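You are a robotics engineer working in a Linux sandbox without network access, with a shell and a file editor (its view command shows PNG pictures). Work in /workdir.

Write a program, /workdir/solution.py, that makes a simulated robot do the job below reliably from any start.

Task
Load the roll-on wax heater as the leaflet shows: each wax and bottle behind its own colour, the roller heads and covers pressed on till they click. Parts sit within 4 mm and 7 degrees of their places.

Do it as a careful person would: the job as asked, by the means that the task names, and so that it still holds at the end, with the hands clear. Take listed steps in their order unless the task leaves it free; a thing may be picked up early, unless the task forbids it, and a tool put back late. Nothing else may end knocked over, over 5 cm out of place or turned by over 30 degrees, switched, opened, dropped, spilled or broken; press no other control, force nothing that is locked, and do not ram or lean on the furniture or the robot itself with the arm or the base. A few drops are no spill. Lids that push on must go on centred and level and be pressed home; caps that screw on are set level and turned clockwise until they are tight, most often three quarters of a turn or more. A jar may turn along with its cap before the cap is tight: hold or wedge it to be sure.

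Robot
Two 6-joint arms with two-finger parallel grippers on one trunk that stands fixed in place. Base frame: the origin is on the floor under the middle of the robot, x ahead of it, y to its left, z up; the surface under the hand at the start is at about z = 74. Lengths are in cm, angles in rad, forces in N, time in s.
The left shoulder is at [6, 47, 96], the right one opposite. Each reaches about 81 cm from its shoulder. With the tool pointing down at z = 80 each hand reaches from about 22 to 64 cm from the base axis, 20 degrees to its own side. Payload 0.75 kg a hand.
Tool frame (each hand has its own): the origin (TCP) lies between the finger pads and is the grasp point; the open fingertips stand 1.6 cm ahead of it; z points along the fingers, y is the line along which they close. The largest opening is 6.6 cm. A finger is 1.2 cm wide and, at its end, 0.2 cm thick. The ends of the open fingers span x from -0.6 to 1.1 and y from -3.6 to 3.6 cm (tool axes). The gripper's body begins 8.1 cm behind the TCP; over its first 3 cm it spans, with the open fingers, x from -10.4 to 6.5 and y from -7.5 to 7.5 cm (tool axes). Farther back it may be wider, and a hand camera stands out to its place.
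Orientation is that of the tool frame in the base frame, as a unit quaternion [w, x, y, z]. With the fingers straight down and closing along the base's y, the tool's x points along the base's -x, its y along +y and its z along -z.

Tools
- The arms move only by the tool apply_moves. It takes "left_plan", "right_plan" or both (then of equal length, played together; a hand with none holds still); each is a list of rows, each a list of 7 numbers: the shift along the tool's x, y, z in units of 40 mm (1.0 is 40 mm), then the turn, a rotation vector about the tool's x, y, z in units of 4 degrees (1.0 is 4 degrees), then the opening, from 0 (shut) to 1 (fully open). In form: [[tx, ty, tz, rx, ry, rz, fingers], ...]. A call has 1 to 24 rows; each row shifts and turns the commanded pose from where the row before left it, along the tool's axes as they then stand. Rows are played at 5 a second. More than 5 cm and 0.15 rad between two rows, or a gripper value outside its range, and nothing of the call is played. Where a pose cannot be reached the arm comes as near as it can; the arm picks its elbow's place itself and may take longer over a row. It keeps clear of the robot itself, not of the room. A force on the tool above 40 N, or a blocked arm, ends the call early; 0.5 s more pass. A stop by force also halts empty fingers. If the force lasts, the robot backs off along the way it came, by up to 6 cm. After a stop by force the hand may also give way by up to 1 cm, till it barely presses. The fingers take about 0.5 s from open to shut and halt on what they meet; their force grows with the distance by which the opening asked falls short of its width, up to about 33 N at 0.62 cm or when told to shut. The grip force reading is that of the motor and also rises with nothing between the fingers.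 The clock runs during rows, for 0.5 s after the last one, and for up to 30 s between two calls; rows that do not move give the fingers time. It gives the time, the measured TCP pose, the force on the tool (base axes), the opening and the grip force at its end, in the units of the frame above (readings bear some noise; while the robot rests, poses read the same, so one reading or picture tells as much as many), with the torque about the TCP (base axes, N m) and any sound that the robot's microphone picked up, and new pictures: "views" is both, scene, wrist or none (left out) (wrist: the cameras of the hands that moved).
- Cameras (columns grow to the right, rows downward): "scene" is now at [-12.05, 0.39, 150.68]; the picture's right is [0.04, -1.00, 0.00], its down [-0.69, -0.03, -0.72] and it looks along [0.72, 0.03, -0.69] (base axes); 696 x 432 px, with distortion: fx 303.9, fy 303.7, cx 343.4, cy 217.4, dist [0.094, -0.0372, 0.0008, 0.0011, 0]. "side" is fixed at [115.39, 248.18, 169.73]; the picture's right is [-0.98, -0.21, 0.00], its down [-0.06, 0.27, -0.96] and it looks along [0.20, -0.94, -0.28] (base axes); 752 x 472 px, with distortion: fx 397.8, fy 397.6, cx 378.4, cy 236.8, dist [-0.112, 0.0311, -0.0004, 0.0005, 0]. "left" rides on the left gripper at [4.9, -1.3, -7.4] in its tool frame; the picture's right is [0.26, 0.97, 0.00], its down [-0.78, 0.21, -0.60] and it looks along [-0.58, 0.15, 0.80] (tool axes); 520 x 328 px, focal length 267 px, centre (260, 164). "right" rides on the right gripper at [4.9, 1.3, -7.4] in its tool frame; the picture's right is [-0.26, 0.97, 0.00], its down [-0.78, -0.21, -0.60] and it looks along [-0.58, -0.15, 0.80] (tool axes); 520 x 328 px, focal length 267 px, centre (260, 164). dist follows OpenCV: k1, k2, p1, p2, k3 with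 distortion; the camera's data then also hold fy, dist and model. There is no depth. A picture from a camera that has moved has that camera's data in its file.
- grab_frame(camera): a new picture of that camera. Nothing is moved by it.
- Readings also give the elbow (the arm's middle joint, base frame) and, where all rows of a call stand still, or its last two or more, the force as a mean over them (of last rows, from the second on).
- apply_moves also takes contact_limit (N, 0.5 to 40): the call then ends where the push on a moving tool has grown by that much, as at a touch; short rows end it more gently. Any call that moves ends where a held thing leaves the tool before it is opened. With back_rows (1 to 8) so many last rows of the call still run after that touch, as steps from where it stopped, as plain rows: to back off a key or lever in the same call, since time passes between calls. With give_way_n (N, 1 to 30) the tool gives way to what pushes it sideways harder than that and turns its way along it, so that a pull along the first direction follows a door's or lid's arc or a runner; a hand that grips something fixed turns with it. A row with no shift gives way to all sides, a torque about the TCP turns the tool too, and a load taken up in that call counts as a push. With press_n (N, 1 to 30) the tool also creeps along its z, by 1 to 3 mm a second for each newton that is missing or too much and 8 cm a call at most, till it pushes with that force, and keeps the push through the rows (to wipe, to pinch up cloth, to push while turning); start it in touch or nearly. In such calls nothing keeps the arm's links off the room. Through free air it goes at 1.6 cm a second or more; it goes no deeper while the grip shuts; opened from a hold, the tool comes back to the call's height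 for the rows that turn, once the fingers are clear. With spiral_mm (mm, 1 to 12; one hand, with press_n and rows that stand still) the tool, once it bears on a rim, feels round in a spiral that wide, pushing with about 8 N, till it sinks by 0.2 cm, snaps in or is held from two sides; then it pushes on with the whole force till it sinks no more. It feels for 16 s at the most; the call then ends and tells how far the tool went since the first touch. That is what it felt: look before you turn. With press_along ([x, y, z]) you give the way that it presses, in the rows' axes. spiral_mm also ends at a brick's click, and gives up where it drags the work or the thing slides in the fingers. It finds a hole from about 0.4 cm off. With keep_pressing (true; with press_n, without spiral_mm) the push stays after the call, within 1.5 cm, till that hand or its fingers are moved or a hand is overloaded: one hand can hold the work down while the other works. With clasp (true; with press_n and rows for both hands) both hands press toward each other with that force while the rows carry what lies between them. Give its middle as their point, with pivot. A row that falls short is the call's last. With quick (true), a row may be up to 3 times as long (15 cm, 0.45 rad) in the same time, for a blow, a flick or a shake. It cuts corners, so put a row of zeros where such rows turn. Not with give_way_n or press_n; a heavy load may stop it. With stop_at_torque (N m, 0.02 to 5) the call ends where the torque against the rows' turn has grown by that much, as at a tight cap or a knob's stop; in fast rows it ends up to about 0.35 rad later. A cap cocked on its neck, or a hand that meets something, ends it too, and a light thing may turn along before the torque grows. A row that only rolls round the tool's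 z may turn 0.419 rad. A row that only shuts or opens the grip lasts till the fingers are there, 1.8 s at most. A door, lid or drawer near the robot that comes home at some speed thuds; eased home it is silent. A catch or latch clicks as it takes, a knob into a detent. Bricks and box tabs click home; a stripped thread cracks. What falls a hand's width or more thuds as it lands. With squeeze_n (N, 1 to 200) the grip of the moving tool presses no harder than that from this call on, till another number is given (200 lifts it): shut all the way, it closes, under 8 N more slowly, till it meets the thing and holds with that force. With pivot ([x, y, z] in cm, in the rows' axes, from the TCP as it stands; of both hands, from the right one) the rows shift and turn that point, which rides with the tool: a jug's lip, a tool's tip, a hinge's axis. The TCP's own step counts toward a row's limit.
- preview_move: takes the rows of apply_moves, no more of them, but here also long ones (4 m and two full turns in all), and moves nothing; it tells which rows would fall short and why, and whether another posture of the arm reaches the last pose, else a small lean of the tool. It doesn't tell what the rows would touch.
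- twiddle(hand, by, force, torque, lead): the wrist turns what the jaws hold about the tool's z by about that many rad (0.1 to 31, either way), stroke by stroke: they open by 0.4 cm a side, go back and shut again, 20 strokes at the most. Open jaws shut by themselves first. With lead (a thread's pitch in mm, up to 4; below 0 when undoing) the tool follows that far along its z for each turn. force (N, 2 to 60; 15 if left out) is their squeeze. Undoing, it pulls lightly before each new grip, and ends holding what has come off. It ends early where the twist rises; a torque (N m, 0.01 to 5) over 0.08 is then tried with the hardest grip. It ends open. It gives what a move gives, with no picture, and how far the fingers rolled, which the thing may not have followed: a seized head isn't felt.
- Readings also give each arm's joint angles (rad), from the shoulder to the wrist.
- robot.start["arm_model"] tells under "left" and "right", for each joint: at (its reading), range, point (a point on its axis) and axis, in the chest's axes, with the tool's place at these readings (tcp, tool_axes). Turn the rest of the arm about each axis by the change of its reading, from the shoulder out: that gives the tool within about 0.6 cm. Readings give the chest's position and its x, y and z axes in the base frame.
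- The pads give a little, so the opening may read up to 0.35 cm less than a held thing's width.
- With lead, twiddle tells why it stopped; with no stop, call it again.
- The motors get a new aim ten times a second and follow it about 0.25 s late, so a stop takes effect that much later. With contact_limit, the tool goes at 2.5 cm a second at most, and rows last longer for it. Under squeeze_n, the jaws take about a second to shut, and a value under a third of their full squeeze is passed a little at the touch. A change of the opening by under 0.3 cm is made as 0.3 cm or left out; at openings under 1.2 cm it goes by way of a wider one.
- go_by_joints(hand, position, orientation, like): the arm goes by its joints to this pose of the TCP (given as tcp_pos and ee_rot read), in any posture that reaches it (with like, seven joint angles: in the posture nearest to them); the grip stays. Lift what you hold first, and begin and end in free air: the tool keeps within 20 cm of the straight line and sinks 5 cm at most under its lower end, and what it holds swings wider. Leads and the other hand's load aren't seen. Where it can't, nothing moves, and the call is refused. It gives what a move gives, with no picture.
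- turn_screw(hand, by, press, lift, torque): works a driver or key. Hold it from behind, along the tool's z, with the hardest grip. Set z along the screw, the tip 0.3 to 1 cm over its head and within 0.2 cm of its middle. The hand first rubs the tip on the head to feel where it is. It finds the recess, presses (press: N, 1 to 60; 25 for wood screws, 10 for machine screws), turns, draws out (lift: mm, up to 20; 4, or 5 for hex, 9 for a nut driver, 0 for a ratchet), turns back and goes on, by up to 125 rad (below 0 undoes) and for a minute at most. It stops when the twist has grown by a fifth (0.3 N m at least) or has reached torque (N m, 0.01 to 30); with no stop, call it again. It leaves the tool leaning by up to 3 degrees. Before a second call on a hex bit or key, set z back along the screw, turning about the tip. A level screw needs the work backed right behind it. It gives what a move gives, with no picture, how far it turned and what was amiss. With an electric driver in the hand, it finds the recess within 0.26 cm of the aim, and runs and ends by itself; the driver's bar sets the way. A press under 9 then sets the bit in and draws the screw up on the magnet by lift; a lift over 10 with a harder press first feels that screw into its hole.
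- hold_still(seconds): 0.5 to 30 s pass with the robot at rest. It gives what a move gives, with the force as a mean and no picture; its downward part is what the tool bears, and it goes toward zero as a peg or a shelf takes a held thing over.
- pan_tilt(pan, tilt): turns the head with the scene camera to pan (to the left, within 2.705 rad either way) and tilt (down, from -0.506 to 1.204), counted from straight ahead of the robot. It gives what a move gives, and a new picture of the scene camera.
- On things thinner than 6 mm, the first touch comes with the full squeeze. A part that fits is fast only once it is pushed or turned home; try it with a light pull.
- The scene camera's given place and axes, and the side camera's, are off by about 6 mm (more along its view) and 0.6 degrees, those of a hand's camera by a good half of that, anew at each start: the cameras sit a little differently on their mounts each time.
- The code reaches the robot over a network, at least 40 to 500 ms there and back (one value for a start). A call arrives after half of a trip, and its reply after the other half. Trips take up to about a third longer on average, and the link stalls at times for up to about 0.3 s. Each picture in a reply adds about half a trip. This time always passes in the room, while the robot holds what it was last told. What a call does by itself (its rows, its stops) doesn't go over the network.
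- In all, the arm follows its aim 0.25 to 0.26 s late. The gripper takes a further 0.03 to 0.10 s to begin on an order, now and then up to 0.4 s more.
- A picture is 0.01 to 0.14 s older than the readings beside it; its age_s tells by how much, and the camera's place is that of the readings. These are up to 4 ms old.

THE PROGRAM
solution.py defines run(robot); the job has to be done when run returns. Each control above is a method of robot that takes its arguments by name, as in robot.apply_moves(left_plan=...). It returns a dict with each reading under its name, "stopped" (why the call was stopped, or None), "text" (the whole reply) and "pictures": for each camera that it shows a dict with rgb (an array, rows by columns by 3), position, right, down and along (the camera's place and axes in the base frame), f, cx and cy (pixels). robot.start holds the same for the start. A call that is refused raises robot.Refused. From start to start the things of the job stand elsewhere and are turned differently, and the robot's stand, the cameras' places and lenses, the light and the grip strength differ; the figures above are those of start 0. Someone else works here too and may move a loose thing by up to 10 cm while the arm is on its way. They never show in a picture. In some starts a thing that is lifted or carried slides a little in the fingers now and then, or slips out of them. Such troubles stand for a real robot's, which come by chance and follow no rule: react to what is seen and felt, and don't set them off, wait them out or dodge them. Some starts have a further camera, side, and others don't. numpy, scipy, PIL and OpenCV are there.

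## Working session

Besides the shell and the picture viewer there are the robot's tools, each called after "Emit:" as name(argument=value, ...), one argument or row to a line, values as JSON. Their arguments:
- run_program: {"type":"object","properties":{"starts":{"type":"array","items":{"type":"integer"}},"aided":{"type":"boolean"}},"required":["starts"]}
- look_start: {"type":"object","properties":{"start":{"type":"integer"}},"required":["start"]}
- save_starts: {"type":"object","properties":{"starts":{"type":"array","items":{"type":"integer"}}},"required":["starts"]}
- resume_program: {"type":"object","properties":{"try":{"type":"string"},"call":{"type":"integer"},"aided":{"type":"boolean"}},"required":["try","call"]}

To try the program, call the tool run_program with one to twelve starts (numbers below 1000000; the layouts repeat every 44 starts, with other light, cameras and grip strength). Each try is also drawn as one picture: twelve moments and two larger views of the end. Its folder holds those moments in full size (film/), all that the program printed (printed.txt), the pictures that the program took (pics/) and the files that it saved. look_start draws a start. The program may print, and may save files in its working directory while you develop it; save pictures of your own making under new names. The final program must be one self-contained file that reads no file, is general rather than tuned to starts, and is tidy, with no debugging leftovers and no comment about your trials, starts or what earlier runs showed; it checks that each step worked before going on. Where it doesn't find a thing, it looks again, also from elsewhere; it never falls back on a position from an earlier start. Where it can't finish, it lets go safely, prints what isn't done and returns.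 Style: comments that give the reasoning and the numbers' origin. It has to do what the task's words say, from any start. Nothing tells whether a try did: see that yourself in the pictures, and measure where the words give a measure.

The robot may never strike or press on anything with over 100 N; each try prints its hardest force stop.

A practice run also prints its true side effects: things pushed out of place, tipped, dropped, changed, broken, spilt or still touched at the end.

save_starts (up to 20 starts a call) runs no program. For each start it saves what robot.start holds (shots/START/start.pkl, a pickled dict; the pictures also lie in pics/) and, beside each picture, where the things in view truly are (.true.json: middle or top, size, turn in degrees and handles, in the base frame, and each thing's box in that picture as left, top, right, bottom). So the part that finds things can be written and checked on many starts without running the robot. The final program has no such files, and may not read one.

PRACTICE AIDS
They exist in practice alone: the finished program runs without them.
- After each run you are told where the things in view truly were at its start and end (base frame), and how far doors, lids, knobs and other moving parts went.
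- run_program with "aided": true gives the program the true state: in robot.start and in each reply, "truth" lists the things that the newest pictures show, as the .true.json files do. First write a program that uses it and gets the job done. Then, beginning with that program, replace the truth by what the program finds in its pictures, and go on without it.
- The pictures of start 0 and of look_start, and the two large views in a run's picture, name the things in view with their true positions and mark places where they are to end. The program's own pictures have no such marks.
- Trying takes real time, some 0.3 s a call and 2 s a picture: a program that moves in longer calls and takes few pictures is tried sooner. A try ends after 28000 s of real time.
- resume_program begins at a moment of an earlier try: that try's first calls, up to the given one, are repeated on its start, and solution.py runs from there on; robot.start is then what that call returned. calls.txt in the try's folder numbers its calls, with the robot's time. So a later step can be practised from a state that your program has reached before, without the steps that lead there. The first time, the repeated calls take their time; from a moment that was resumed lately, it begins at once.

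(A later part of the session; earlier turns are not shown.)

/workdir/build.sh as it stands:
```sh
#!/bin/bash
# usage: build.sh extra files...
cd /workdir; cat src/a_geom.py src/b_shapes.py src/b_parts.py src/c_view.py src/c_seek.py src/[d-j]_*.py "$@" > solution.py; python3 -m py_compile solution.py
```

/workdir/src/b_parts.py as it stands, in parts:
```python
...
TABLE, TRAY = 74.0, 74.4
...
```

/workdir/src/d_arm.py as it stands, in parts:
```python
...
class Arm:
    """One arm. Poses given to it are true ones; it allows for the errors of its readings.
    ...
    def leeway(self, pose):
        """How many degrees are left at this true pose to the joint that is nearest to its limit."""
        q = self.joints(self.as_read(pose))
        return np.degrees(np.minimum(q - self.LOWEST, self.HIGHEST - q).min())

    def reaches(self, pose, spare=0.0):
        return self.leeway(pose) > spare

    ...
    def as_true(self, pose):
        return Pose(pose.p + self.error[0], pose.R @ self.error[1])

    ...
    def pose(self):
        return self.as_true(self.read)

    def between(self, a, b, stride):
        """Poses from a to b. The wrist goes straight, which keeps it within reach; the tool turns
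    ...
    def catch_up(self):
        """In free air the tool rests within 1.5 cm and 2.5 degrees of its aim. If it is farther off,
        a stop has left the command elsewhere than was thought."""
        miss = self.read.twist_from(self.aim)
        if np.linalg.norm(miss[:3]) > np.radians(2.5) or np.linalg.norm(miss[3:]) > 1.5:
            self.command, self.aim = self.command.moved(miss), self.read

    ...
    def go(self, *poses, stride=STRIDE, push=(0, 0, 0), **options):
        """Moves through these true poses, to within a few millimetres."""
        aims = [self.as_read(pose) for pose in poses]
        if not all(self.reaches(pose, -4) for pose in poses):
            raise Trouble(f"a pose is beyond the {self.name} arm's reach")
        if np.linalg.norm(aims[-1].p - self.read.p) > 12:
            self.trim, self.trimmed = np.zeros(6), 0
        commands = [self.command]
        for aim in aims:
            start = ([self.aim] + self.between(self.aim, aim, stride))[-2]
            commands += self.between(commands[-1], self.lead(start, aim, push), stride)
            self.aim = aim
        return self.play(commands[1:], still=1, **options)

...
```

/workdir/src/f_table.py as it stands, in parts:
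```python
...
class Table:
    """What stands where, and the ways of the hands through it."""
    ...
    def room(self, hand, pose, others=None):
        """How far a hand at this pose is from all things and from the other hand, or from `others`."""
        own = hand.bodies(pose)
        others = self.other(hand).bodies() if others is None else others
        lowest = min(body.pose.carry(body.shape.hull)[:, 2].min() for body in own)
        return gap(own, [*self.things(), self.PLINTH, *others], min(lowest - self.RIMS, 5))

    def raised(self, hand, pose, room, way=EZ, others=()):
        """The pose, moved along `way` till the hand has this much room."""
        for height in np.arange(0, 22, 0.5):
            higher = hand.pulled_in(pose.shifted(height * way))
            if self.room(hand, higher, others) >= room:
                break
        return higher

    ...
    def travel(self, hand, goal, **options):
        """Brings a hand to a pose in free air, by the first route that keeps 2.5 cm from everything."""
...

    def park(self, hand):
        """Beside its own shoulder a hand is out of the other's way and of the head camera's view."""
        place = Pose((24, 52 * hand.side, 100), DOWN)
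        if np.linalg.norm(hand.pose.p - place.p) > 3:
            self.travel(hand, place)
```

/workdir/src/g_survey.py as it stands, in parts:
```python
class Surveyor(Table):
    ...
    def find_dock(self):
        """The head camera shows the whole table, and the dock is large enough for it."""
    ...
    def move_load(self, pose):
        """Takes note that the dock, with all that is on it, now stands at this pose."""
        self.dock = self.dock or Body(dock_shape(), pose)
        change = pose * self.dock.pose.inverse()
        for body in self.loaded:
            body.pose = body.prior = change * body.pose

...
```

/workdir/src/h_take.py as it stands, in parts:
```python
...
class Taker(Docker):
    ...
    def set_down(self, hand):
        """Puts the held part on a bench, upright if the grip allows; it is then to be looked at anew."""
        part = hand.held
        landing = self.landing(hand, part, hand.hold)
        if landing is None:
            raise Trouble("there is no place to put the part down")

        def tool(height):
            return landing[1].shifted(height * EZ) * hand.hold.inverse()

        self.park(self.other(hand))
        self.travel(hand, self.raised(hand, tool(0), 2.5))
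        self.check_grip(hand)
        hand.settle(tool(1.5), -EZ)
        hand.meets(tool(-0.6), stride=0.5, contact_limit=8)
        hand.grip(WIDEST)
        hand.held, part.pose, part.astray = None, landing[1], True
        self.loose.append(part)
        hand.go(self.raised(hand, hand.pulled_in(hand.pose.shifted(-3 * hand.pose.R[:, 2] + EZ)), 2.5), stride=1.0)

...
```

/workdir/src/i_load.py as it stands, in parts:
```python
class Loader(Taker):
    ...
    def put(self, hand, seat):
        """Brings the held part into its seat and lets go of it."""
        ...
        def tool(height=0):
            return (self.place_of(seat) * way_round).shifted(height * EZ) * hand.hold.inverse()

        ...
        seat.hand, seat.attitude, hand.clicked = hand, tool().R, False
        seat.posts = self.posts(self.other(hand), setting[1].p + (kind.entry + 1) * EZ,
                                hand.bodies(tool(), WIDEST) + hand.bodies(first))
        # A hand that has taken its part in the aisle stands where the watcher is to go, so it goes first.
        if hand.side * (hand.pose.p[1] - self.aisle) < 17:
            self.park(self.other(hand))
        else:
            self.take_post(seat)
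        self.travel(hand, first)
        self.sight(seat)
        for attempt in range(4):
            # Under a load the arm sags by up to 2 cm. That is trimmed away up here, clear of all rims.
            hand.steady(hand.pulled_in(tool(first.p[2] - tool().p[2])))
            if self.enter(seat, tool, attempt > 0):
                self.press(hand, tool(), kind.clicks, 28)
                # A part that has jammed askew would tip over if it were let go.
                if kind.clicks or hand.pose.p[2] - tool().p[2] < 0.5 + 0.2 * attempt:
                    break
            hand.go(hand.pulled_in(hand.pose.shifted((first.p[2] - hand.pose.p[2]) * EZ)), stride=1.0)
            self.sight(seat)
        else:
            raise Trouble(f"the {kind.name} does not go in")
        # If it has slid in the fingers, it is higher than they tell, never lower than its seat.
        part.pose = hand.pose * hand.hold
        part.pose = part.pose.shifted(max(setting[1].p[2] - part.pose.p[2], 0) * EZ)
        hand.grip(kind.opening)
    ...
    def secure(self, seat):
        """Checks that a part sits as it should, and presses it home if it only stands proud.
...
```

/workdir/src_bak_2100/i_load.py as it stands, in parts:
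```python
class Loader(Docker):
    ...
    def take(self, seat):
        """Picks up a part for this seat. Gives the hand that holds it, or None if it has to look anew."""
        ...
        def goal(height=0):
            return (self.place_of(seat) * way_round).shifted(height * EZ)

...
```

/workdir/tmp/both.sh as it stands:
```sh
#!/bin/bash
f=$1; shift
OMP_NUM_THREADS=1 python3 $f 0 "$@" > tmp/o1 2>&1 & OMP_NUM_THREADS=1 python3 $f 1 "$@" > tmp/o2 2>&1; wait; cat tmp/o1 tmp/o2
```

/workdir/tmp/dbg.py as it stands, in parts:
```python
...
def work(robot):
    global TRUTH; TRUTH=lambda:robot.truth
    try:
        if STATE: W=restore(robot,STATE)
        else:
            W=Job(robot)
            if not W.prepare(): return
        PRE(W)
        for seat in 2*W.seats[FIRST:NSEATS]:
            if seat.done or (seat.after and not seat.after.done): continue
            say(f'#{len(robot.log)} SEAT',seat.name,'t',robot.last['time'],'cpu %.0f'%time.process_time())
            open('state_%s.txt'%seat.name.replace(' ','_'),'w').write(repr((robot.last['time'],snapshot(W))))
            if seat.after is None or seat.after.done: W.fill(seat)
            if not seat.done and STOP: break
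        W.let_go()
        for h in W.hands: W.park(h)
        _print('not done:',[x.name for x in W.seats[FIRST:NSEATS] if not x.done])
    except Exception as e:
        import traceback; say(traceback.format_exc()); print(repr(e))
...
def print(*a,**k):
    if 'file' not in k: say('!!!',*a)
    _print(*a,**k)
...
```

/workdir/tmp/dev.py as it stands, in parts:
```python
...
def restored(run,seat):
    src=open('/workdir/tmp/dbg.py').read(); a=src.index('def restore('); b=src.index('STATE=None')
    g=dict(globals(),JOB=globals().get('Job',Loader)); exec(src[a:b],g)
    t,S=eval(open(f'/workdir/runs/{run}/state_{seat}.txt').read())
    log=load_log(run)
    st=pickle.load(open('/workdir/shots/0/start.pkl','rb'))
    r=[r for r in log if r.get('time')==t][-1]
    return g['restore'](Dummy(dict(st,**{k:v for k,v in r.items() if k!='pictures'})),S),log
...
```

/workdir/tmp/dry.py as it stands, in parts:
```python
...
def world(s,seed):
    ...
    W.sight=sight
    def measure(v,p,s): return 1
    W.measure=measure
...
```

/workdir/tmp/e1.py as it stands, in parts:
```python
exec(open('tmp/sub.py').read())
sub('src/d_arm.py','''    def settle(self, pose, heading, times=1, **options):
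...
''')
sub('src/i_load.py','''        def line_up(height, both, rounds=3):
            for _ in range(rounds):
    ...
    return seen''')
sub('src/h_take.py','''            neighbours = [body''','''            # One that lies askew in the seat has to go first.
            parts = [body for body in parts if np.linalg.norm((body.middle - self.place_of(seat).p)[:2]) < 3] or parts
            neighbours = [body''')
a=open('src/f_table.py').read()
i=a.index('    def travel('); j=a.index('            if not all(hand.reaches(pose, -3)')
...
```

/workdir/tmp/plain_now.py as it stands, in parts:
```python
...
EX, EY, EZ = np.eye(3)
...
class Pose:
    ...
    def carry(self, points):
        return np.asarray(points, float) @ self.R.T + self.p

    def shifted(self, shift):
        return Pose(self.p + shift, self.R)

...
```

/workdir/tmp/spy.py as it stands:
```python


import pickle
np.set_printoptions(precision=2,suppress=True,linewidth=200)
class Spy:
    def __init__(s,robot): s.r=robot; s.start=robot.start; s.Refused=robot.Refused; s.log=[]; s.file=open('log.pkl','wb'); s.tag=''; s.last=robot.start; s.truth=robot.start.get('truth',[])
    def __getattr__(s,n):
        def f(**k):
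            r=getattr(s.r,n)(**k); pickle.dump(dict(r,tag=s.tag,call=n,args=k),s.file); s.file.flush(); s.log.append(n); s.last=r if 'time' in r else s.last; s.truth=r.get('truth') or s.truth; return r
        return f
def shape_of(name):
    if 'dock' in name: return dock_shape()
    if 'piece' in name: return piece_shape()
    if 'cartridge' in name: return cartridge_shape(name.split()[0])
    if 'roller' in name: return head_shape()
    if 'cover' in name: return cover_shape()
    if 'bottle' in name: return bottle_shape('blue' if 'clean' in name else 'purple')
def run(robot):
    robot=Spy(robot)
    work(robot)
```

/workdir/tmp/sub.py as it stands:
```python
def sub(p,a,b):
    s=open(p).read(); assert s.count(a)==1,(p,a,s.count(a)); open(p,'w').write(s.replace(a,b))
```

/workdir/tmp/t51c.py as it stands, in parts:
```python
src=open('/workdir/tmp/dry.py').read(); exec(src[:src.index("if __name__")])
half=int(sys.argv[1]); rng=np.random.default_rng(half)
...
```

```bash
cd /workdir && cat > tmp/e2.py <<'E'
exec(open('tmp/sub.py').read())
sub('src/i_load.py','''                # A part that has jammed askew would tip over if it were let go.
                if kind.clicks or hand.pose.p[2] - tool().p[2] < 0.5 + 0.2 * attempt:
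''','''                # A part that has jammed in the first 1.5 cm would tip over if it were let go.
                if kind.clicks or hand.pose.p[2] - tool().p[2] < kind.entry - 1.5:
''')
E
python3 tmp/e2.py; sed -i 's/def measure(v,p,s): return 1/def measure(v,p,s): p.support=1; return 1/' tmp/dry.py
cat > tmp/t74.py <<'E'
__name__='x'
exec(open('/workdir/tmp/dry.py').read())
s=int(sys.argv[1]); W=world(s,s); W.find_dock(); W.move_load(W.home)
oldgo=Arm.go
def go(h,*p,**k):
    n=W.robot.rows; r=oldgo(h,*p,**k)
    if h.held and np.linalg.norm(p[0].p-p[-1].p)>10: print('   ',len(p),'rows',W.robot.rows-n,' '.join('%.0f/%.0f'%(np.linalg.norm((x.p-p[-1].p)[:2]),(x*h.hold).p[2]-TABLE) for x in p))
    return r
Arm.go=go
for seat in W.seats:
    W.robot.thick=seat.kind.thickness-.1; print(seat.name)
    h=W.take(seat); W.put(h,seat); W.secure(seat)
E
time python3 tmp/t74.py 25
```

```text
honey hand piece
    3 rows 36 42/16 4/16 0/6
rose hand piece
    31 rows 33 49/8 47/8 47/10 45/10 43/10 42/10 40/10 38/10 36/10 34/10 32/10 31/10 29/10 27/10 25/10 23/10 22/10 20/10 18/10 16/10 14/10 14/11 12/11 12/13 11/13 9/13 7/14 5/14 4/14 2/14 0/12
aloe hand piece
    28 rows 30 58/9 55/9 55/11 53/11 51/11 48/11 46/10 43/11 41/11 39/11 36/11 34/11 31/11 29/11 26/11 24/11 22/11 19/11 17/11 14/11 12/11 12/12 10/12 10/14 7/14 5/14 2/13 0/12
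aloe cartridge
    19 rows 22 40/12 38/12 38/13 35/13 33/13 31/13 28/13 26/13 23/13 21/13 19/13 16/13 14/13 12/13 9/13 7/13 5/13 2/13 0/12
honey cartridge
    34 rows 36 57/5 55/5 55/6 54/6 52/7 50/7 49/7 47/7 45/7 43/7 42/8 40/8 38/8 36/8 34/8 32/8 30/8 28/8 26/8 24/8 22/8 20/8 18/8 16/7 14/7 12/7 10/7 8/7 8/13 6/13 6/14 4/14 2/14 0/12
rose cartridge
    26 rows 30 54/5 51/5 49/6 49/7 46/7 44/7 41/7 39/7 37/7 34/7 32/7 29/7 27/7 24/7 22/7 19/7 17/7 15/7 12/7 10/7 10/14 7/14 7/16 5/16 2/16 0/12
aloe roller head
    3 rows 17 30/15 4/15 0/15
rose roller head
    3 rows 23 38/21 0/21 0/15
honey roller head
    3 rows 24 49/18 0/18 0/15
aloe cover
    23 rows 26 39/5 36/5 34/5 32/5 30/5 27/5 25/5 23/5 20/5 20/9 18/9 18/10 16/10 16/12 14/12 14/16 11/16 11/18 9/18 7/18 5/18 2/18 0/17
rose cover
    20 rows 24 37/5 35/5 32/5 30/5 28/5 25/5 23/5 21/5 18/5 16/5 14/5 14/8 12/8 12/12 9/12 9/17 7/17 5/18 2/18 0/17
honey cover
    3 rows 35 36/20 0/20 0/17
blue bottle
    18 rows 22 30/5 28/5 26/5 24/5 22/5 20/5 19/5 17/5 15/5 13/5 11/5 9/5 6/5 6/7 4/7 4/14 2/14 0/17
purple bottle
    17 rows 20 31/5 28/5 26/5 24/5 22/5 20/5 18/5 15/5 13/5 11/5 9/5 7/5 7/7 4/7 4/16 2/16 0/17
real	0m34.192s
user	0m34.243s
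sys	0m0.072s
```

```bash
cd /workdir && cat >> tmp/t74.py <<'E'
E
python3 - <<'E'
a=open('/workdir/tmp/t74.py').read()
a=a.replace("for seat in W.seats:","""oldr=Table.routes
def routes(W,hand,start,goal):
    g=oldr(W,hand,start,goal)
    r=next(g); yield r
    if hand.held:
        print('  FAILED low:',' '.join('%.0f/%.0f:%.1f,%.1f,%.0f'%(np.linalg.norm((x.p-goal.p)[:2]),(x*hand.hold).p[2]-TABLE,W.room(hand,x),W.room(hand,x,()),hand.leeway(x)) for x in [start]+r))
    yield from g
Table.routes=routes
for seat in W.seats:""")
open('/workdir/tmp/t74.py','w').write(a)
E
python3 tmp/t74.py 25 | grep -B1 FAILED
```

```text
honey hand piece
  FAILED low: 39/4:2.6,2.6,28 39/12:4.5,4.5,28 37/12:3.8,3.8,31 36/13:3.6,3.6,33 34/13:3.8,3.8,35 33/13:3.8,3.8,38 31/13:3.8,3.8,40 30/13:4.1,4.1,41 28/13:4.6,4.6,43 27/13:5.0,5.0,44 25/13:5.0,5.0,45 24/13:5.0,5.0,45 22/13:5.0,5.0,46 21/13:5.0,5.0,47 19/13:5.0,5.0,47 18/13:5.0,5.0,48 16/13:5.0,5.0,48 15/13:5.0,5.0,48 13/13:5.0,5.0,49 12/13:5.0,5.0,49 10/13:5.0,5.0,49 9/13:3.0,5.0,49 7/13:1.1,5.0,49 6/13:0.9,5.0,48 4/13:0.4,5.0,48 3/13:0.9,5.0,48 1/13:1.6,5.0,47 0/6:2.5,2.5,41
--
aloe roller head
  FAILED low: 27/4:2.7,2.7,33 27/5:3.7,3.7,34 25/5:3.7,3.7,34 23/5:3.8,3.8,33 20/5:3.8,3.8,33 18/5:3.8,3.8,33 16/5:3.8,3.8,32 14/5:3.8,3.8,32 11/5:3.6,3.6,33 11/10:5.0,5.0,41 9/10:3.6,3.6,41 9/14:2.5,5.0,46 7/14:1.4,3.5,45 7/16:1.4,4.6,46 5/16:1.8,3.7,45 2/16:2.1,4.0,45 0/15:2.7,2.7,43
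--
rose roller head
  FAILED low: 38/4:2.6,2.6,23 38/5:3.6,3.6,24 36/5:3.6,3.6,25 33/5:3.6,3.6,26 31/5:3.6,3.6,27 29/5:3.6,3.6,28 26/5:3.6,3.6,29 24/5:3.6,3.6,29 21/5:3.6,3.6,29 19/5:3.6,3.6,29 19/6:5.0,5.0,31 17/6:3.7,3.7,30 17/8:4.7,4.7,32 14/8:3.9,3.9,31 14/10:5.0,5.0,33 12/10:3.5,3.5,32 12/14:4.7,5.0,35 10/14:2.9,3.7,34 10/17:2.9,5.0,33 7/17:1.7,3.7,31 7/18:1.7,4.5,29 5/18:2.0,3.7,26 2/18:2.2,3.7,23 0/15:2.7,2.7,23
--
honey roller head
  FAILED low: 49/4:2.5,2.5,11 49/5:4.0,4.0,12 47/5:4.0,4.0,15 44/5:4.0,4.0,17 42/5:4.0,4.0,19 40/5:4.0,4.0,21 37/5:4.0,4.0,22 35/5:4.0,4.0,24 33/5:4.0,4.0,25 30/5:4.0,4.0,25 28/5:4.0,4.0,26 26/5:4.0,4.0,26 23/5:4.0,4.0,27 21/5:4.0,4.0,27 19/5:4.0,4.0,26 19/8:5.0,5.0,29 16/8:3.6,3.6,28 16/9:4.3,4.3,29 14/9:3.7,3.7,29 14/11:5.0,5.0,31 12/11:3.7,3.7,30 12/14:4.9,4.9,32 9/14:3.6,3.6,30 9/17:4.8,5.0,27 7/17:3.1,3.8,25 5/18:2.5,3.6,21 2/18:2.6,3.6,16 0/15:2.7,2.7,16
--
honey cover
  FAILED low: 37/4:2.9,2.9,14 37/5:3.9,3.9,14 36/5:3.9,3.9,17 34/5:3.8,3.8,20 33/5:3.8,3.8,21 31/5:3.8,3.8,23 30/5:3.8,3.8,25 28/5:3.8,3.8,26 27/5:3.8,3.8,28 26/5:3.8,3.8,29 24/5:3.8,3.8,30 23/5:3.8,3.8,31 21/5:3.9,3.9,32 20/5:3.9,3.9,33 18/5:3.9,3.9,34 17/5:3.9,3.9,35 15/5:3.9,3.9,35 14/5:4.0,4.0,36 13/5:4.0,4.0,36 11/5:3.8,3.8,36 11/9:5.0,5.0,40 10/9:3.7,3.7,40 10/12:4.6,4.6,43 8/12:3.7,3.7,43 8/16:4.2,4.6,46 7/16:2.3,3.6,46 7/18:3.0,4.6,45 6/18:3.1,3.9,44 4/18:3.2,4.0,43 3/18:3.3,3.9,43 1/18:3.9,3.9,42 0/17:2.6,2.6,44
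```

```bash
cd /workdir && cp src_bak_0415/f_table.py src/f_table.py && cat > tmp/e3.py <<'E'
exec(open('tmp/sub.py').read())
sub('src/f_table.py','''    def park(self, hand):''','''    def carry(self, hand, goal):
        """Travels with a part, which is kept low till 14 cm from the goal so that it cannot fall far.

        The way has a centimetre more of room than others, for the arm's sag under the load."""
        hand.catch_up()
        steps = [hand.as_true(hand.aim)]
        for pose in hand.between(steps[0], goal, 2.5):
            pose = self.raised(hand, pose.shifted((steps[-1].p[2] - pose.p[2]) * EZ), 3.5)
            if np.linalg.norm((pose.p - goal.p)[:2]) < 14 or not hand.reaches(pose) or self.room(hand, pose) < 3.5:
                break
            rise = pose.p[2] - steps[-1].p[2]
            steps += [steps[-1].shifted(rise * EZ), pose] if rise > 0.7 else [pose]
        if steps[1:]:
            hand.go(*steps[1:])
        self.travel(hand, goal)

    def park(self, hand):''')
sub('src/i_load.py','self.travel(hand, first)','self.carry(hand, first)')
sub('src/h_take.py','self.travel(hand, self.raised(hand, tool(0), 2.5))','self.carry(hand, self.raised(hand, tool(0), 2.5))')
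a=open('/workdir/tmp/t74.py').read()
a=a[:a.index('oldr=')]+a[a.index('for seat in W.seats'):]
a=a.replace('np.linalg.norm(p[0].p-p[-1].p)>10','np.linalg.norm(p0.p-p[-1].p)>9').replace('n=W.robot.rows;','n=W.robot.rows; p0=h.pose;')
open('/workdir/tmp/t74.py','w').write(a)
E
python3 tmp/e3.py; python3 tmp/t74.py 25
```

```text
honey hand piece
    18 rows 21 24/12 22/12 22/13 21/13 19/13 18/13 16/13 15/13 13/13 12/13 10/13 9/13 7/13 6/13 4/13 3/13 1/13 0/13
    3 rows 16 18/13 4/13 0/6
rose hand piece
    21 rows 23 35/9 33/9 33/10 31/10 29/10 27/10 25/10 24/10 22/10 20/10 18/10 16/10 14/10 13/10 11/10 9/10 7/10 5/10 4/10 2/10 0/10
    3 rows 12 14/15 0/15 0/12
aloe hand piece
    20 rows 22 43/9 41/9 41/11 39/11 36/11 34/11 31/11 29/11 27/10 24/10 22/10 19/10 17/10 14/10 12/10 10/10 7/10 5/10 2/10 0/10
    3 rows 10 14/15 1/15 0/12
aloe cartridge
    13 rows 16 26/12 23/12 23/13 21/13 19/13 16/13 14/13 12/13 9/13 7/13 5/13 2/13 0/13
    1 rows 6 0/12
honey cartridge
    25 rows 26 43/5 41/5 41/6 40/6 38/7 36/7 35/7 33/7 31/7 29/7 27/8 26/8 24/8 22/8 20/8 18/8 16/8 14/8 12/8 10/8 8/8 6/8 4/8 2/7 0/7
    3 rows 13 14/16 0/15 0/12
rose cartridge
    18 rows 19 39/5 36/5 34/6 34/7 32/7 29/7 27/7 24/7 22/7 19/7 17/7 15/7 12/7 10/7 7/7 5/7 2/7 0/7
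    3 rows 10 15/15 0/15 0/12
aloe roller head
    6 rows 7 11/5 9/5 7/5 5/5 2/5 0/5
    3 rows 13 19/15 4/15 0/15
rose roller head
    13 rows 14 24/5 21/5 19/5 17/5 14/5 12/5 10/5 7/5 5/5 5/6 2/6 2/8 0/8
    3 rows 14 14/21 0/21 0/15
honey roller head
    16 rows 17 33/5 30/5 28/5 26/5 23/5 21/5 19/5 16/5 14/5 12/5 9/5 7/5 5/5 2/5 2/8 0/8
    3 rows 12 16/18 0/18 0/15
aloe cover
    13 rows 14 23/5 20/5 18/5 16/5 14/5 11/5 9/5 7/5 5/5 5/8 2/8 2/10 0/10
    3 rows 11 16/17 0/17 0/17
rose cover
    10 rows 11 21/5 18/5 16/5 14/5 12/5 9/5 7/5 5/5 2/5 0/5
    3 rows 13 16/17 0/17 0/17
honey cover
    16 rows 17 22/5 20/5 19/5 17/5 16/5 14/5 13/5 12/5 10/5 9/5 7/5 6/5 4/5 3/5 1/5 0/5
    3 rows 18 15/20 0/20 0/17
blue bottle
    9 rows 10 15/5 13/5 11/5 9/5 8/5 6/5 4/5 2/5 0/5
    1 rows 8 0/17
    1 rows 10 0/5
purple bottle
    8 rows 9 15/5 13/5 11/5 9/5 7/5 4/5 2/5 0/5
    1 rows 8 0/17
    1 rows 10 0/5
```

```bash
cd /workdir && sed -i 's/if np.linalg.norm(aims\[-1\].p - self.read.p) > 12:/if np.linalg.norm(aims[-1].p - self.read.p) > 15:/' src/d_arm.py && timeout 570 tmp/both.sh tmp/dry.py 24
```

```text
0 n14 l0 l0 l-18 r0 r18 r0 r0 r0 r10 l-25 l0 l0 l-10 r10 | calls 365 rows 2971 35s
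2 n14 l0 l0 l-10 r0 r25 r0 r0 r0 r-18 l-18 l0 l0 l-10 r10 | calls 384 rows 3192 41s
4 n14 l0 l0 l-10 r0 r18 r0 r0 r0 r-18 l-18 l0 l0 l-10 r10 | calls 378 rows 3085 41s
6 n14 l0 l0 l-10 r0 r-18 r0 r0 r0 r-10 l-18 l0 l0 l-10 r10 | calls 365 rows 3035 38s
8 n14 l0 l0 l-10 r0 r18 r0 r0 r0 r10 l-18 l0 l0 l-10 r10 | calls 376 rows 3018 36s
10 n14 l0 l0 l10 r0 r25 r0 r0 r0 r-18 l18 l0 l0 l10 r-10 | calls 383 rows 3137 37s
12 n14 l0 l0 l-10 r0 r-18 r0 r0 r0 r-10 l-18 l0 l0 l10 r10 | calls 369 rows 3019 35s
14 n14 l0 l0 l-10 r0 r-18 r0 r0 r0 r-18 l-10 l0 l0 l10 r10 | calls 367 rows 2998 35s
16 n14 l0 l0 l-10 r0 r25 r0 r0 r0 r18 l-18 l0 l0 l10 r10 | calls 365 rows 2993 33s
18 n14 l0 l0 l10 r0 r-18 r0 r0 r0 r-10 l18 l0 l0 l10 r-10 | calls 383 rows 3110 34s
20 n14 l0 l0 l-10 r0 r25 r0 r0 r0 r-18 l-10 l0 l0 l10 r-10 | calls 364 rows 2929 33s
22 n14 l0 l0 l-18 r0 r-25 r0 r0 r0 r-18 l10 l0 l0 l-10 r-10 | calls 374 rows 3070 35s
1 n14 l0 l0 l-10 r0 r-18 r0 r0 r0 r18 l-18 l0 l0 l10 r-10 | calls 371 rows 3004 36s
3 n14 l0 l0 l10 r0 r25 r0 r0 r0 r18 l-18 l0 l0 l10 r-10 | calls 377 rows 3081 38s
5 n14 l0 l0 l-10 r0 r18 r0 r0 r0 r-18 l-18 l0 l0 l-10 r10 | calls 379 rows 3087 39s
7 n14 l0 l0 l-10 r0 r-18 r0 r0 r0 r-18 l-18 l0 l0 l-10 r10 | calls 367 rows 2943 37s
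9 n14 l0 l0 l18 r0 r-18 r0 r0 r0 r-10 l-18 l0 l0 l10 r10 | calls 369 rows 3023 35s
11 n14 l0 l0 l-18 r0 r25 r0 r0 r0 r-18 l-18 l0 l0 l10 r10 | calls 380 rows 3175 41s
13 n14 l0 l0 l-18 r0 r18 r0 r0 r0 r-18 l18 l0 l0 l-10 r10 | calls 379 rows 3074 38s
15 n14 l0 l0 l10 r0 r25 r0 r0 r0 r-18 l-25 l0 l0 l-10 r10 | calls 379 rows 3131 38s
17 n14 l0 l0 l-10 r0 r-25 r0 r0 r0 r25 l-18 l0 l0 l10 r-10 | calls 382 rows 3147 37s
19 n14 l0 l0 l-18 r0 r18 r10 r0 r0 r10 l-25 l0 l0 l-10 r-10 | calls 365 rows 2975 35s
21 n14 l0 l0 l18 r0 r18 r0 r0 r0 r18 l-18 l0 l0 l10 r10 | calls 381 rows 3122 37s
23 n14 l0 l0 l-10 r0 r-18 r0 r0 r0 r-10 l-18 l0 l0 l-10 r10 | calls 367 rows 2963 34s
```

```bash
cd /workdir && python3 - <<'E'
exec(open('tmp/sub.py').read())
sub('tmp/dbg.py',"if not x.done])","if not x.done],'rss MB',__import__('resource').getrusage(0).ru_maxrss//1024)")
E
echo 'NSEATS=14; STOP=False' > tmp/x5.py; ./build.sh tmp/spy.py tmp/dbg.py tmp/x5.py; df -h /workdir | tail -1; free -m
```

```text
/dev/vda        252G  9.6G   72G  12% /
               total        used        free      shared  buff/cache   available
Mem:            3984         382        3406          13         436        3602
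Swap:              0           0           0
```

Emit:
run_program(
  starts=[30,31,25,20,23,26,32,33],
  aided=true,
)

```text
start 30: the program ran to its end; ended at 1225 s after 494 calls; force stops 0; side effects: none; picture: runs/029_start30/film.png
truly, at the start (base frame, cm): wax heater dock middle [53.3, 0.8, 75.7], turned -140.0 degrees; wax hand piece middle [56.1, 36.7, 78.7], turned -94.0 degrees; honey wax cartridge middle [57.2, -38.7, 79.7], turned -94.0 degrees; wax hand piece middle [63.0, 36.7, 78.7], turned -91.0 degrees; rose wax cartridge middle [64.0, -39.8, 79.7], turned -98.0 degrees; wax hand piece middle [69.9, 36.7, 78.7], turned -88.0 degrees; aloe wax cartridge middle [50.4, -37.6, 79.7], turned -102.0 degrees; wax cleanser bottle middle [49.2, 37.0, 79.2], turned -100.0 degrees; wax oil bottle middle [43.5, -36.8, 79.2], turned -89.0 degrees; roller head middle [45.3, -25.9, 75.8], turned -104.0 degrees; heater cover middle [49.2, 26.0, 77.4], turned -86.0 degrees; roller head middle [52.1, -27.0, 75.8], turned -98.0 degrees; heater cover middle [56.1, 26.0, 77.4], turned -91.0 degrees; roller head middle [58.9, -28.1, 75.8], turned -92.0 degrees; heater cover middle [63.0, 26.0, 77.4], turned -96.0 degrees; wax tray middle [54.6, -32.7, 74.6], turned -99.0 degrees
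truly, at the end (base frame, cm): wax heater dock middle [28.8, -1.3, 75.7], turned -94.0 degrees; wax hand piece middle [30.1, 6.7, 79.6], turned -94.0 degrees; honey wax cartridge middle [30.0, 6.7, 81.2], turned -94.0 degrees; wax hand piece middle [29.6, -1.4, 79.6], turned -94.0 degrees; rose wax cartridge middle [29.6, -1.4, 81.2], turned -94.0 degrees; wax hand piece middle [29.0, -9.2, 79.6], turned -94.0 degrees; aloe wax cartridge middle [28.9, -9.3, 81.2], turned -94.0 degrees; wax cleanser bottle middle [30.5, 13.3, 80.2], turned -10.0 degrees; wax oil bottle middle [28.5, -15.9, 80.2], turned -7.0 degrees; roller head middle [28.9, -9.3, 87.1], turned -93.0 degrees; heater cover middle [29.0, -9.2, 86.2], turned -94.0 degrees; roller head middle [29.6, -1.5, 87.1], turned -93.0 degrees; heater cover middle [29.6, -1.4, 86.2], turned -95.0 degrees; roller head middle [30.0, 6.7, 87.1], turned -94.0 degrees; heater cover middle [30.1, 6.7, 86.2], turned -95.0 degrees; wax tray middle [54.6, -32.7, 74.6], turned -99.0 degrees
the right arm: out of reach
not done: [] rss MB 427

start 31: the program ran to its end; ended at 1347 s after 506 calls; force stops 0; side effects: none; picture: runs/029_start31/film.png
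truly, at the start (base frame, cm): wax heater dock middle [56.0, 3.8, 75.7], turned -85.0 degrees; wax hand piece middle [56.6, 41.9, 78.7], turned -96.0 degrees; honey wax cartridge middle [63.0, -34.0, 79.7], turned -85.0 degrees; wax hand piece middle [63.5, 41.7, 78.7], turned -93.0 degrees; rose wax cartridge middle [69.9, -34.0, 79.7], turned -89.0 degrees; wax hand piece middle [70.4, 41.4, 78.7], turned -90.0 degrees; aloe wax cartridge middle [56.1, -34.0, 79.7], turned -93.0 degrees; wax cleanser bottle middle [49.7, 42.4, 79.2], turned -102.0 degrees; wax oil bottle middle [49.2, -34.3, 79.2], turned -80.0 degrees; roller head middle [49.2, -23.3, 75.8], turned -95.0 degrees; heater cover middle [49.4, 31.4, 77.4], turned -88.0 degrees; roller head middle [56.1, -23.3, 75.8], turned -89.0 degrees; heater cover middle [56.3, 31.2, 77.4], turned -93.0 degrees; roller head middle [63.0, -23.3, 75.8], turned -83.0 degrees; heater cover middle [63.2, 31.0, 77.4], turned -98.0 degrees; heater tray middle [59.8, 36.6, 74.6], turned -92.0 degrees
truly, at the end (base frame, cm): wax heater dock middle [27.6, 0.6, 75.7], turned -90.0 degrees; wax hand piece middle [28.3, 8.6, 79.6], turned -90.0 degrees; honey wax cartridge middle [28.3, 8.6, 81.2], turned -91.0 degrees; wax hand piece middle [28.5, 0.6, 79.6], turned 90.0 degrees; rose wax cartridge middle [28.5, 0.5, 81.2], turned -90.0 degrees; wax hand piece middle [28.4, -7.3, 79.6], turned -90.0 degrees; aloe wax cartridge middle [28.4, -7.4, 81.2], turned -90.0 degrees; wax cleanser bottle middle [28.4, 15.3, 80.2], turned 172.0 degrees; wax oil bottle middle [28.5, -14.0, 80.2], turned 153.0 degrees; roller head middle [28.4, -7.4, 87.1], turned -89.0 degrees; heater cover middle [28.4, -7.3, 86.2], turned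 -90.0 degrees; roller head middle [28.5, 0.5, 87.1], turned -91.0 degrees; heater cover middle [28.5, 0.6, 86.2], turned -90.0 degrees; roller head middle [28.3, 8.6, 87.1], turned -92.0 degrees; heater cover middle [28.4, 8.6, 86.2], turned -90.0 degrees
not done: [] rss MB 379

start 25: the program ran to its end; ended at 1317 s after 502 calls; force stops 0; side effects: none; picture: runs/029_start25/film.png
truly, at the start (base frame, cm): wax heater dock middle [54.7, 3.6, 75.7], turned 164.0 degrees; wax hand piece middle [56.1, 36.7, 78.7], turned -94.0 degrees; honey wax cartridge middle [60.5, -39.1, 79.7], turned -88.0 degrees; wax hand piece middle [63.0, 36.7, 78.7], turned -91.0 degrees; rose wax cartridge middle [67.4, -39.5, 79.7], turned -92.0 degrees; wax hand piece middle [69.9, 36.7, 78.7], turned -88.0 degrees; aloe wax cartridge middle [53.6, -38.7, 79.7], turned -96.0 degrees; wax cleanser bottle middle [49.2, 37.0, 79.2], turned -100.0 degrees; wax oil bottle middle [46.7, -38.6, 79.2], turned -83.0 degrees; roller head middle [47.3, -27.6, 75.8], turned -98.0 degrees; heater cover middle [49.2, 26.0, 77.4], turned -86.0 degrees; roller head middle [54.2, -28.0, 75.8], turned -92.0 degrees; heater cover middle [56.1, 26.0, 77.4], turned -91.0 degrees; roller head middle [61.1, -28.4, 75.8], turned -86.0 degrees; heater cover middle [63.0, 26.0, 77.4], turned -96.0 degrees
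truly, at the end (base frame, cm): wax heater dock middle [27.5, -0.5, 75.7], turned -89.0 degrees; wax hand piece middle [28.2, 7.5, 79.6], turned -89.0 degrees; honey wax cartridge middle [28.2, 7.5, 81.2], turned -89.0 degrees; wax hand piece middle [28.3, -0.6, 79.6], turned 90.0 degrees; rose wax cartridge middle [28.4, -0.6, 81.2], turned 90.0 degrees; wax hand piece middle [28.4, -8.5, 79.6], turned -89.0 degrees; aloe wax cartridge middle [28.4, -8.5, 81.2], turned -89.0 degrees; wax cleanser bottle middle [28.2, 14.1, 80.2], turned 25.0 degrees; wax oil bottle middle [28.6, -15.1, 80.2], turned 172.0 degrees; roller head middle [28.4, -8.5, 87.1], turned -89.0 degrees; heater cover middle [28.4, -8.5, 86.2], turned -89.0 degrees; roller head middle [28.4, -0.6, 87.1], turned -90.0 degrees; heater cover middle [28.3, -0.6, 86.2], turned -90.0 degrees; roller head middle [28.2, 7.5, 87.2], turned -87.0 degrees; heater cover middle [28.2, 7.5, 86.2], turned -89.0 degrees
not done: [] rss MB 447

start 20: the program ran to its end; ended at 1363 s after 504 calls; force stops 0; side effects: none; picture: runs/029_start20/film.png
truly, at the start (base frame, cm): wax heater dock middle [51.5, -7.5, 75.7], turned 160.0 degrees; wax hand piece middle [48.7, 31.7, 78.7], turned -93.0 degrees; honey wax cartridge middle [55.3, -43.6, 79.7], turned -93.0 degrees; wax hand piece middle [55.6, 31.8, 78.7], turned -90.0 degrees; rose wax cartridge middle [62.1, -44.6, 79.7], turned -97.0 degrees; wax hand piece middle [62.5, 31.9, 78.7], turned -87.0 degrees; aloe wax cartridge middle [48.5, -42.7, 79.7], turned -101.0 degrees; wax cleanser bottle middle [41.7, 31.9, 79.2], turned -99.0 degrees; wax oil bottle middle [41.6, -42.1, 79.2], turned -88.0 degrees; roller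 head middle [43.1, -31.2, 75.8], turned -103.0 degrees; heater cover middle [41.9, 20.9, 77.4], turned -85.0 degrees; roller head middle [49.9, -32.1, 75.8], turned -97.0 degrees; heater cover middle [48.8, 21.0, 77.4], turned -90.0 degrees; roller head middle [56.8, -33.0, 75.8], turned -91.0 degrees; heater cover middle [55.7, 21.1, 77.4], turned -95.0 degrees; heater tray middle [52.1, 26.5, 74.6], turned -89.0 degrees
truly, at the end (base frame, cm): wax heater dock middle [28.0, 0.4, 75.7], turned -92.0 degrees; wax hand piece middle [29.0, 8.3, 79.6], turned 88.0 degrees; honey wax cartridge middle [29.1, 8.2, 81.2], turned 88.0 degrees; wax hand piece middle [28.8, 0.4, 79.6], turned -93.0 degrees; rose wax cartridge middle [28.8, 0.4, 81.2], turned -93.0 degrees; wax hand piece middle [28.5, -7.7, 79.6], turned -92.0 degrees; aloe wax cartridge middle [28.5, -7.7, 81.2], turned 87.0 degrees; wax cleanser bottle middle [29.3, 15.0, 80.2], turned 2.0 degrees; wax oil bottle middle [28.2, -14.2, 80.2], turned -3.0 degrees; roller head middle [28.5, -7.7, 87.1], turned -94.0 degrees; heater cover middle [28.5, -7.7, 86.2], turned -93.0 degrees; roller head middle [28.8, 0.4, 87.2], turned -94.0 degrees; heater cover middle [28.8, 0.4, 86.2], turned -93.0 degrees; roller head middle [29.1, 8.2, 87.1], turned 87.0 degrees; heater cover middle [29.0, 8.3, 86.2], turned 89.0 degrees; wax tray middle [52.6, -37.7, 74.6], turned -98.0 degrees
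aloe cartridge: the right arm: stopped in row 5 (right hand): the held thing left the tool
not done: [] rss MB 399

start 23: the program ran to its end; ended at 1436 s after 525 calls; force stops 0; side effects: none; picture: runs/029_start23/film.png
truly, at the start (base frame, cm): wax heater dock middle [49.2, 3.7, 75.7], turned 27.0 degrees; wax hand piece middle [51.1, 36.7, 78.7], turned -94.0 degrees; honey wax cartridge middle [58.0, -39.0, 79.7], turned -85.0 degrees; wax hand piece middle [58.0, 36.7, 78.7], turned -91.0 degrees; rose wax cartridge middle [64.9, -39.0, 79.7], turned -89.0 degrees; wax hand piece middle [64.9, 36.7, 78.7], turned -88.0 degrees; aloe wax cartridge middle [51.1, -39.0, 79.7], turned -93.0 degrees; wax cleanser bottle middle [44.2, 37.0, 79.2], turned -100.0 degrees; wax oil bottle middle [44.2, -39.3, 79.2], turned -80.0 degrees; roller head middle [44.2, -28.3, 75.8], turned -95.0 degrees; heater cover middle [44.2, 26.0, 77.4], turned -86.0 degrees; roller head middle [51.1, -28.3, 75.8], turned -89.0 degrees; heater cover middle [51.1, 26.0, 77.4], turned -91.0 degrees; roller head middle [58.0, -28.3, 75.8], turned -83.0 degrees; heater cover middle [58.0, 26.0, 77.4], turned -96.0 degrees; heater tray middle [54.5, 31.5, 74.6], turned -90.0 degrees
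truly, at the end (base frame, cm): wax heater dock middle [28.6, 0.1, 75.7], turned -86.0 degrees; wax hand piece middle [28.8, 8.2, 79.6], turned 94.0 degrees; honey wax cartridge middle [28.9, 8.1, 81.2], turned 95.0 degrees; wax hand piece middle [29.3, 0.2, 79.6], turned 94.0 degrees; rose wax cartridge middle [29.3, 0.1, 81.2], turned -86.0 degrees; wax hand piece middle [29.9, -7.9, 79.6], turned -87.0 degrees; aloe wax cartridge middle [29.9, -7.9, 81.2], turned 93.0 degrees; wax cleanser bottle middle [28.3, 14.7, 80.2], turned 177.0 degrees; wax oil bottle middle [30.4, -14.4, 80.2], turned -173.0 degrees; roller head middle [29.9, -7.9, 87.1], turned 93.0 degrees; heater cover middle [29.9, -7.9, 86.2], turned -87.0 degrees; roller head middle [29.3, 0.1, 87.2], turned -87.0 degrees; heater cover middle [29.3, 0.2, 86.2], turned -86.0 degrees; roller head middle [28.9, 8.1, 87.1], turned 95.0 degrees; heater cover middle [28.8, 8.2, 86.2], turned -86.0 degrees; wax tray middle [54.5, -33.5, 74.6], turned -90.0 degrees
aloe cover: a part is no longer where it was
not done: [] rss MB 370

start 26: the program ran to its end; ended at 1339 s after 504 calls; force stops 0; side effects: none; picture: runs/029_start26/film.png
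truly, at the start (base frame, cm): wax heater dock middle [52.3, 14.0, 75.7], turned -71.0 degrees; wax hand piece middle [46.2, 51.0, 78.7], turned -90.0 degrees; honey wax cartridge middle [58.1, -24.0, 79.7], turned -85.0 degrees; wax hand piece middle [53.1, 51.5, 78.7], turned -87.0 degrees; rose wax cartridge middle [65.0, -24.0, 79.7], turned -89.0 degrees; wax hand piece middle [59.9, 52.0, 78.7], turned -84.0 degrees; aloe wax cartridge middle [51.2, -23.9, 79.7], turned -93.0 degrees; wax cleanser bottle middle [39.3, 50.8, 79.2], turned -96.0 degrees; wax oil bottle middle [44.3, -24.2, 79.2], turned -80.0 degrees; roller head middle [44.3, -13.2, 75.8], turned -95.0 degrees; heater cover middle [40.1, 39.8, 77.4], turned -82.0 degrees; roller head middle [51.2, -13.2, 75.8], turned -89.0 degrees; heater cover middle [47.0, 40.3, 77.4], turned -87.0 degrees; roller head middle [58.1, -13.3, 75.8], turned -83.0 degrees; heater cover middle [53.8, 40.8, 77.4], turned -92.0 degrees; wax tray middle [54.6, -18.4, 74.6], turned -90.0 degrees
truly, at the end (base frame, cm): wax heater dock middle [27.8, 0.6, 75.7], turned -89.0 degrees; wax hand piece middle [28.5, 8.6, 79.6], turned 92.0 degrees; honey wax cartridge middle [28.5, 8.6, 81.2], turned -88.0 degrees; wax hand piece middle [28.5, 0.7, 79.6], turned 91.0 degrees; rose wax cartridge middle [28.6, 0.7, 81.2], turned 91.0 degrees; wax hand piece middle [28.8, -7.4, 79.6], turned 91.0 degrees; aloe wax cartridge middle [28.8, -7.5, 81.2], turned 91.0 degrees; wax cleanser bottle middle [28.3, 15.3, 80.2], turned 8.0 degrees; wax oil bottle middle [28.8, -14.0, 80.2], turned 165.0 degrees; roller head middle [28.8, -7.5, 87.2], turned -90.0 degrees; heater cover middle [28.8, -7.4, 86.2], turned -89.0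 degrees; roller head middle [28.6, 0.7, 87.1], turned -89.0 degrees; heater cover middle [28.5, 0.7, 86.2], turned -89.0 degrees; roller head middle [28.5, 8.6, 87.2], turned -87.0 degrees; heater cover middle [28.5, 8.6, 86.2], turned -88.0 degrees; heater tray middle [49.9, 46.1, 74.6], turned -86.0 degrees
aloe cartridge: the right arm: stopped in row 5 (right hand): the held thing left the tool
not done: [] rss MB 341

start 32: the program ran to its end; ended at 1486 s after 535 calls; force stops 0; side effects: none; picture: runs/029_start32/film.png
truly, at the start (base frame, cm): wax heater dock middle [50.4, 10.6, 75.7], turned -163.0 degrees; wax hand piece middle [50.5, 51.5, 78.7], turned -89.0 degrees; honey wax cartridge middle [58.0, -24.0, 79.7], turned -85.0 degrees; wax hand piece middle [57.3, 52.1, 78.7], turned -86.0 degrees; rose wax cartridge middle [64.9, -24.0, 79.7], turned -89.0 degrees; wax hand piece middle [64.2, 52.7, 78.7], turned -83.0 degrees; aloe wax cartridge middle [51.1, -24.0, 79.7], turned -93.0 degrees; wax cleanser bottle middle [43.6, 51.2, 79.2], turned -95.0 degrees; wax oil bottle middle [44.2, -24.3, 79.2], turned -80.0 degrees; roller head middle [44.2, -13.3, 75.8], turned -95.0 degrees; heater cover middle [44.5, 40.3, 77.4], turned -81.0 degrees; roller head middle [51.1, -13.3, 75.8], turned -89.0 degrees; heater cover middle [51.4, 40.9, 77.4], turned -86.0 degrees; roller head middle [58.0, -13.3, 75.8], turned -83.0 degrees; heater cover middle [58.2, 41.4, 77.4], turned -91.0 degrees; heater tray middle [54.3, 46.6, 74.6], turned -85.0 degrees
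truly, at the end (base frame, cm): wax heater dock middle [27.8, 0.1, 75.7], turned -89.0 degrees; wax hand piece middle [28.4, 8.2, 79.6], turned 91.0 degrees; honey wax cartridge middle [28.4, 8.1, 81.2], turned -89.0 degrees; wax hand piece middle [28.5, 0.1, 79.6], turned 90.0 degrees; rose wax cartridge middle [28.6, 0.0, 81.2], turned -90.0 degrees; wax hand piece middle [28.7, -7.9, 79.6], turned -89.0 degrees; aloe wax cartridge middle [28.7, -8.0, 81.2], turned -89.0 degrees; wax cleanser bottle middle [28.4, 14.8, 80.2], turned 5.0 degrees; wax oil bottle middle [28.8, -14.5, 80.2], turned -24.0 degrees; roller head middle [28.7, -8.0, 87.1], turned -90.0 degrees; heater cover middle [28.5, 0.1, 86.2], turned 90.0 degrees; roller head middle [28.5, 0.0, 87.1], turned -89.0 degrees; heater cover middle [28.4, 8.2, 86.2], turned -90.0 degrees; roller head middle [28.4, 8.1, 87.2], turned -90.0 degrees; heater cover middle [28.7, -7.9, 86.2], turned -90.0 degrees; heater tray middle [54.3, 46.6, 74.6], turned -85.0 degrees
aloe cover: the part is out of reach or hemmed in
not done: [] rss MB 338

start 33: the program ran to its end; ended at 1287 s after 503 calls; force stops 0; side effects: none; picture: runs/029_start33/film.png
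truly, at the start (base frame, cm): wax heater dock middle [54.6, 4.5, 75.7], turned -90.0 degrees; wax hand piece middle [56.7, 42.0, 78.7], turned -94.0 degrees; honey wax cartridge middle [62.1, -33.8, 79.7], turned -71.0 degrees; wax hand piece middle [63.6, 42.0, 78.7], turned -91.0 degrees; rose wax cartridge middle [68.7, -32.1, 79.7], turned -75.0 degrees; wax hand piece middle [70.5, 42.0, 78.7], turned -88.0 degrees; aloe wax cartridge middle [55.4, -35.5, 79.7], turned -79.0 degrees; wax cleanser bottle middle [49.8, 42.3, 79.2], turned -100.0 degrees; wax oil bottle middle [48.8, -37.5, 79.2], turned -66.0 degrees; roller head middle [46.0, -26.8, 75.8], turned -81.0 degrees; heater cover middle [49.8, 31.3, 77.4], turned -86.0 degrees; roller head middle [52.7, -25.1, 75.8], turned -75.0 degrees; heater cover middle [56.7, 31.3, 77.4], turned -91.0 degrees; roller head middle [59.4, -23.4, 75.8], turned -69.0 degrees; heater cover middle [63.6, 31.3, 77.4], turned -96.0 degrees; heater tray middle [60.1, 36.8, 74.6], turned -90.0 degrees
truly, at the end (base frame, cm): wax heater dock middle [27.9, 0.8, 75.7], turned -89.0 degrees; wax hand piece middle [28.6, 8.8, 79.6], turned 91.0 degrees; honey wax cartridge middle [28.7, 8.8, 81.2], turned 90.0 degrees; wax hand piece middle [28.8, 0.8, 79.6], turned 91.0 degrees; rose wax cartridge middle [28.8, 0.8, 81.2], turned 91.0 degrees; wax hand piece middle [28.9, -7.1, 79.6], turned -88.0 degrees; aloe wax cartridge middle [28.8, -7.1, 81.2], turned -88.0 degrees; wax cleanser bottle middle [28.5, 15.5, 80.2], turned -34.0 degrees; wax oil bottle middle [28.9, -13.8, 80.2], turned -159.0 degrees; roller head middle [28.9, -7.0, 87.2], turned -89.0 degrees; heater cover middle [28.9, -7.1, 86.2], turned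 -88.0 degrees; roller head middle [28.8, 0.8, 87.1], turned -90.0 degrees; heater cover middle [28.8, 0.8, 86.2], turned -89.0 degrees; roller head middle [28.6, 8.8, 87.2], turned 91.0 degrees; heater cover middle [28.6, 8.8, 86.2], turned -89.0 degrees
not done: [] rss MB 365
```

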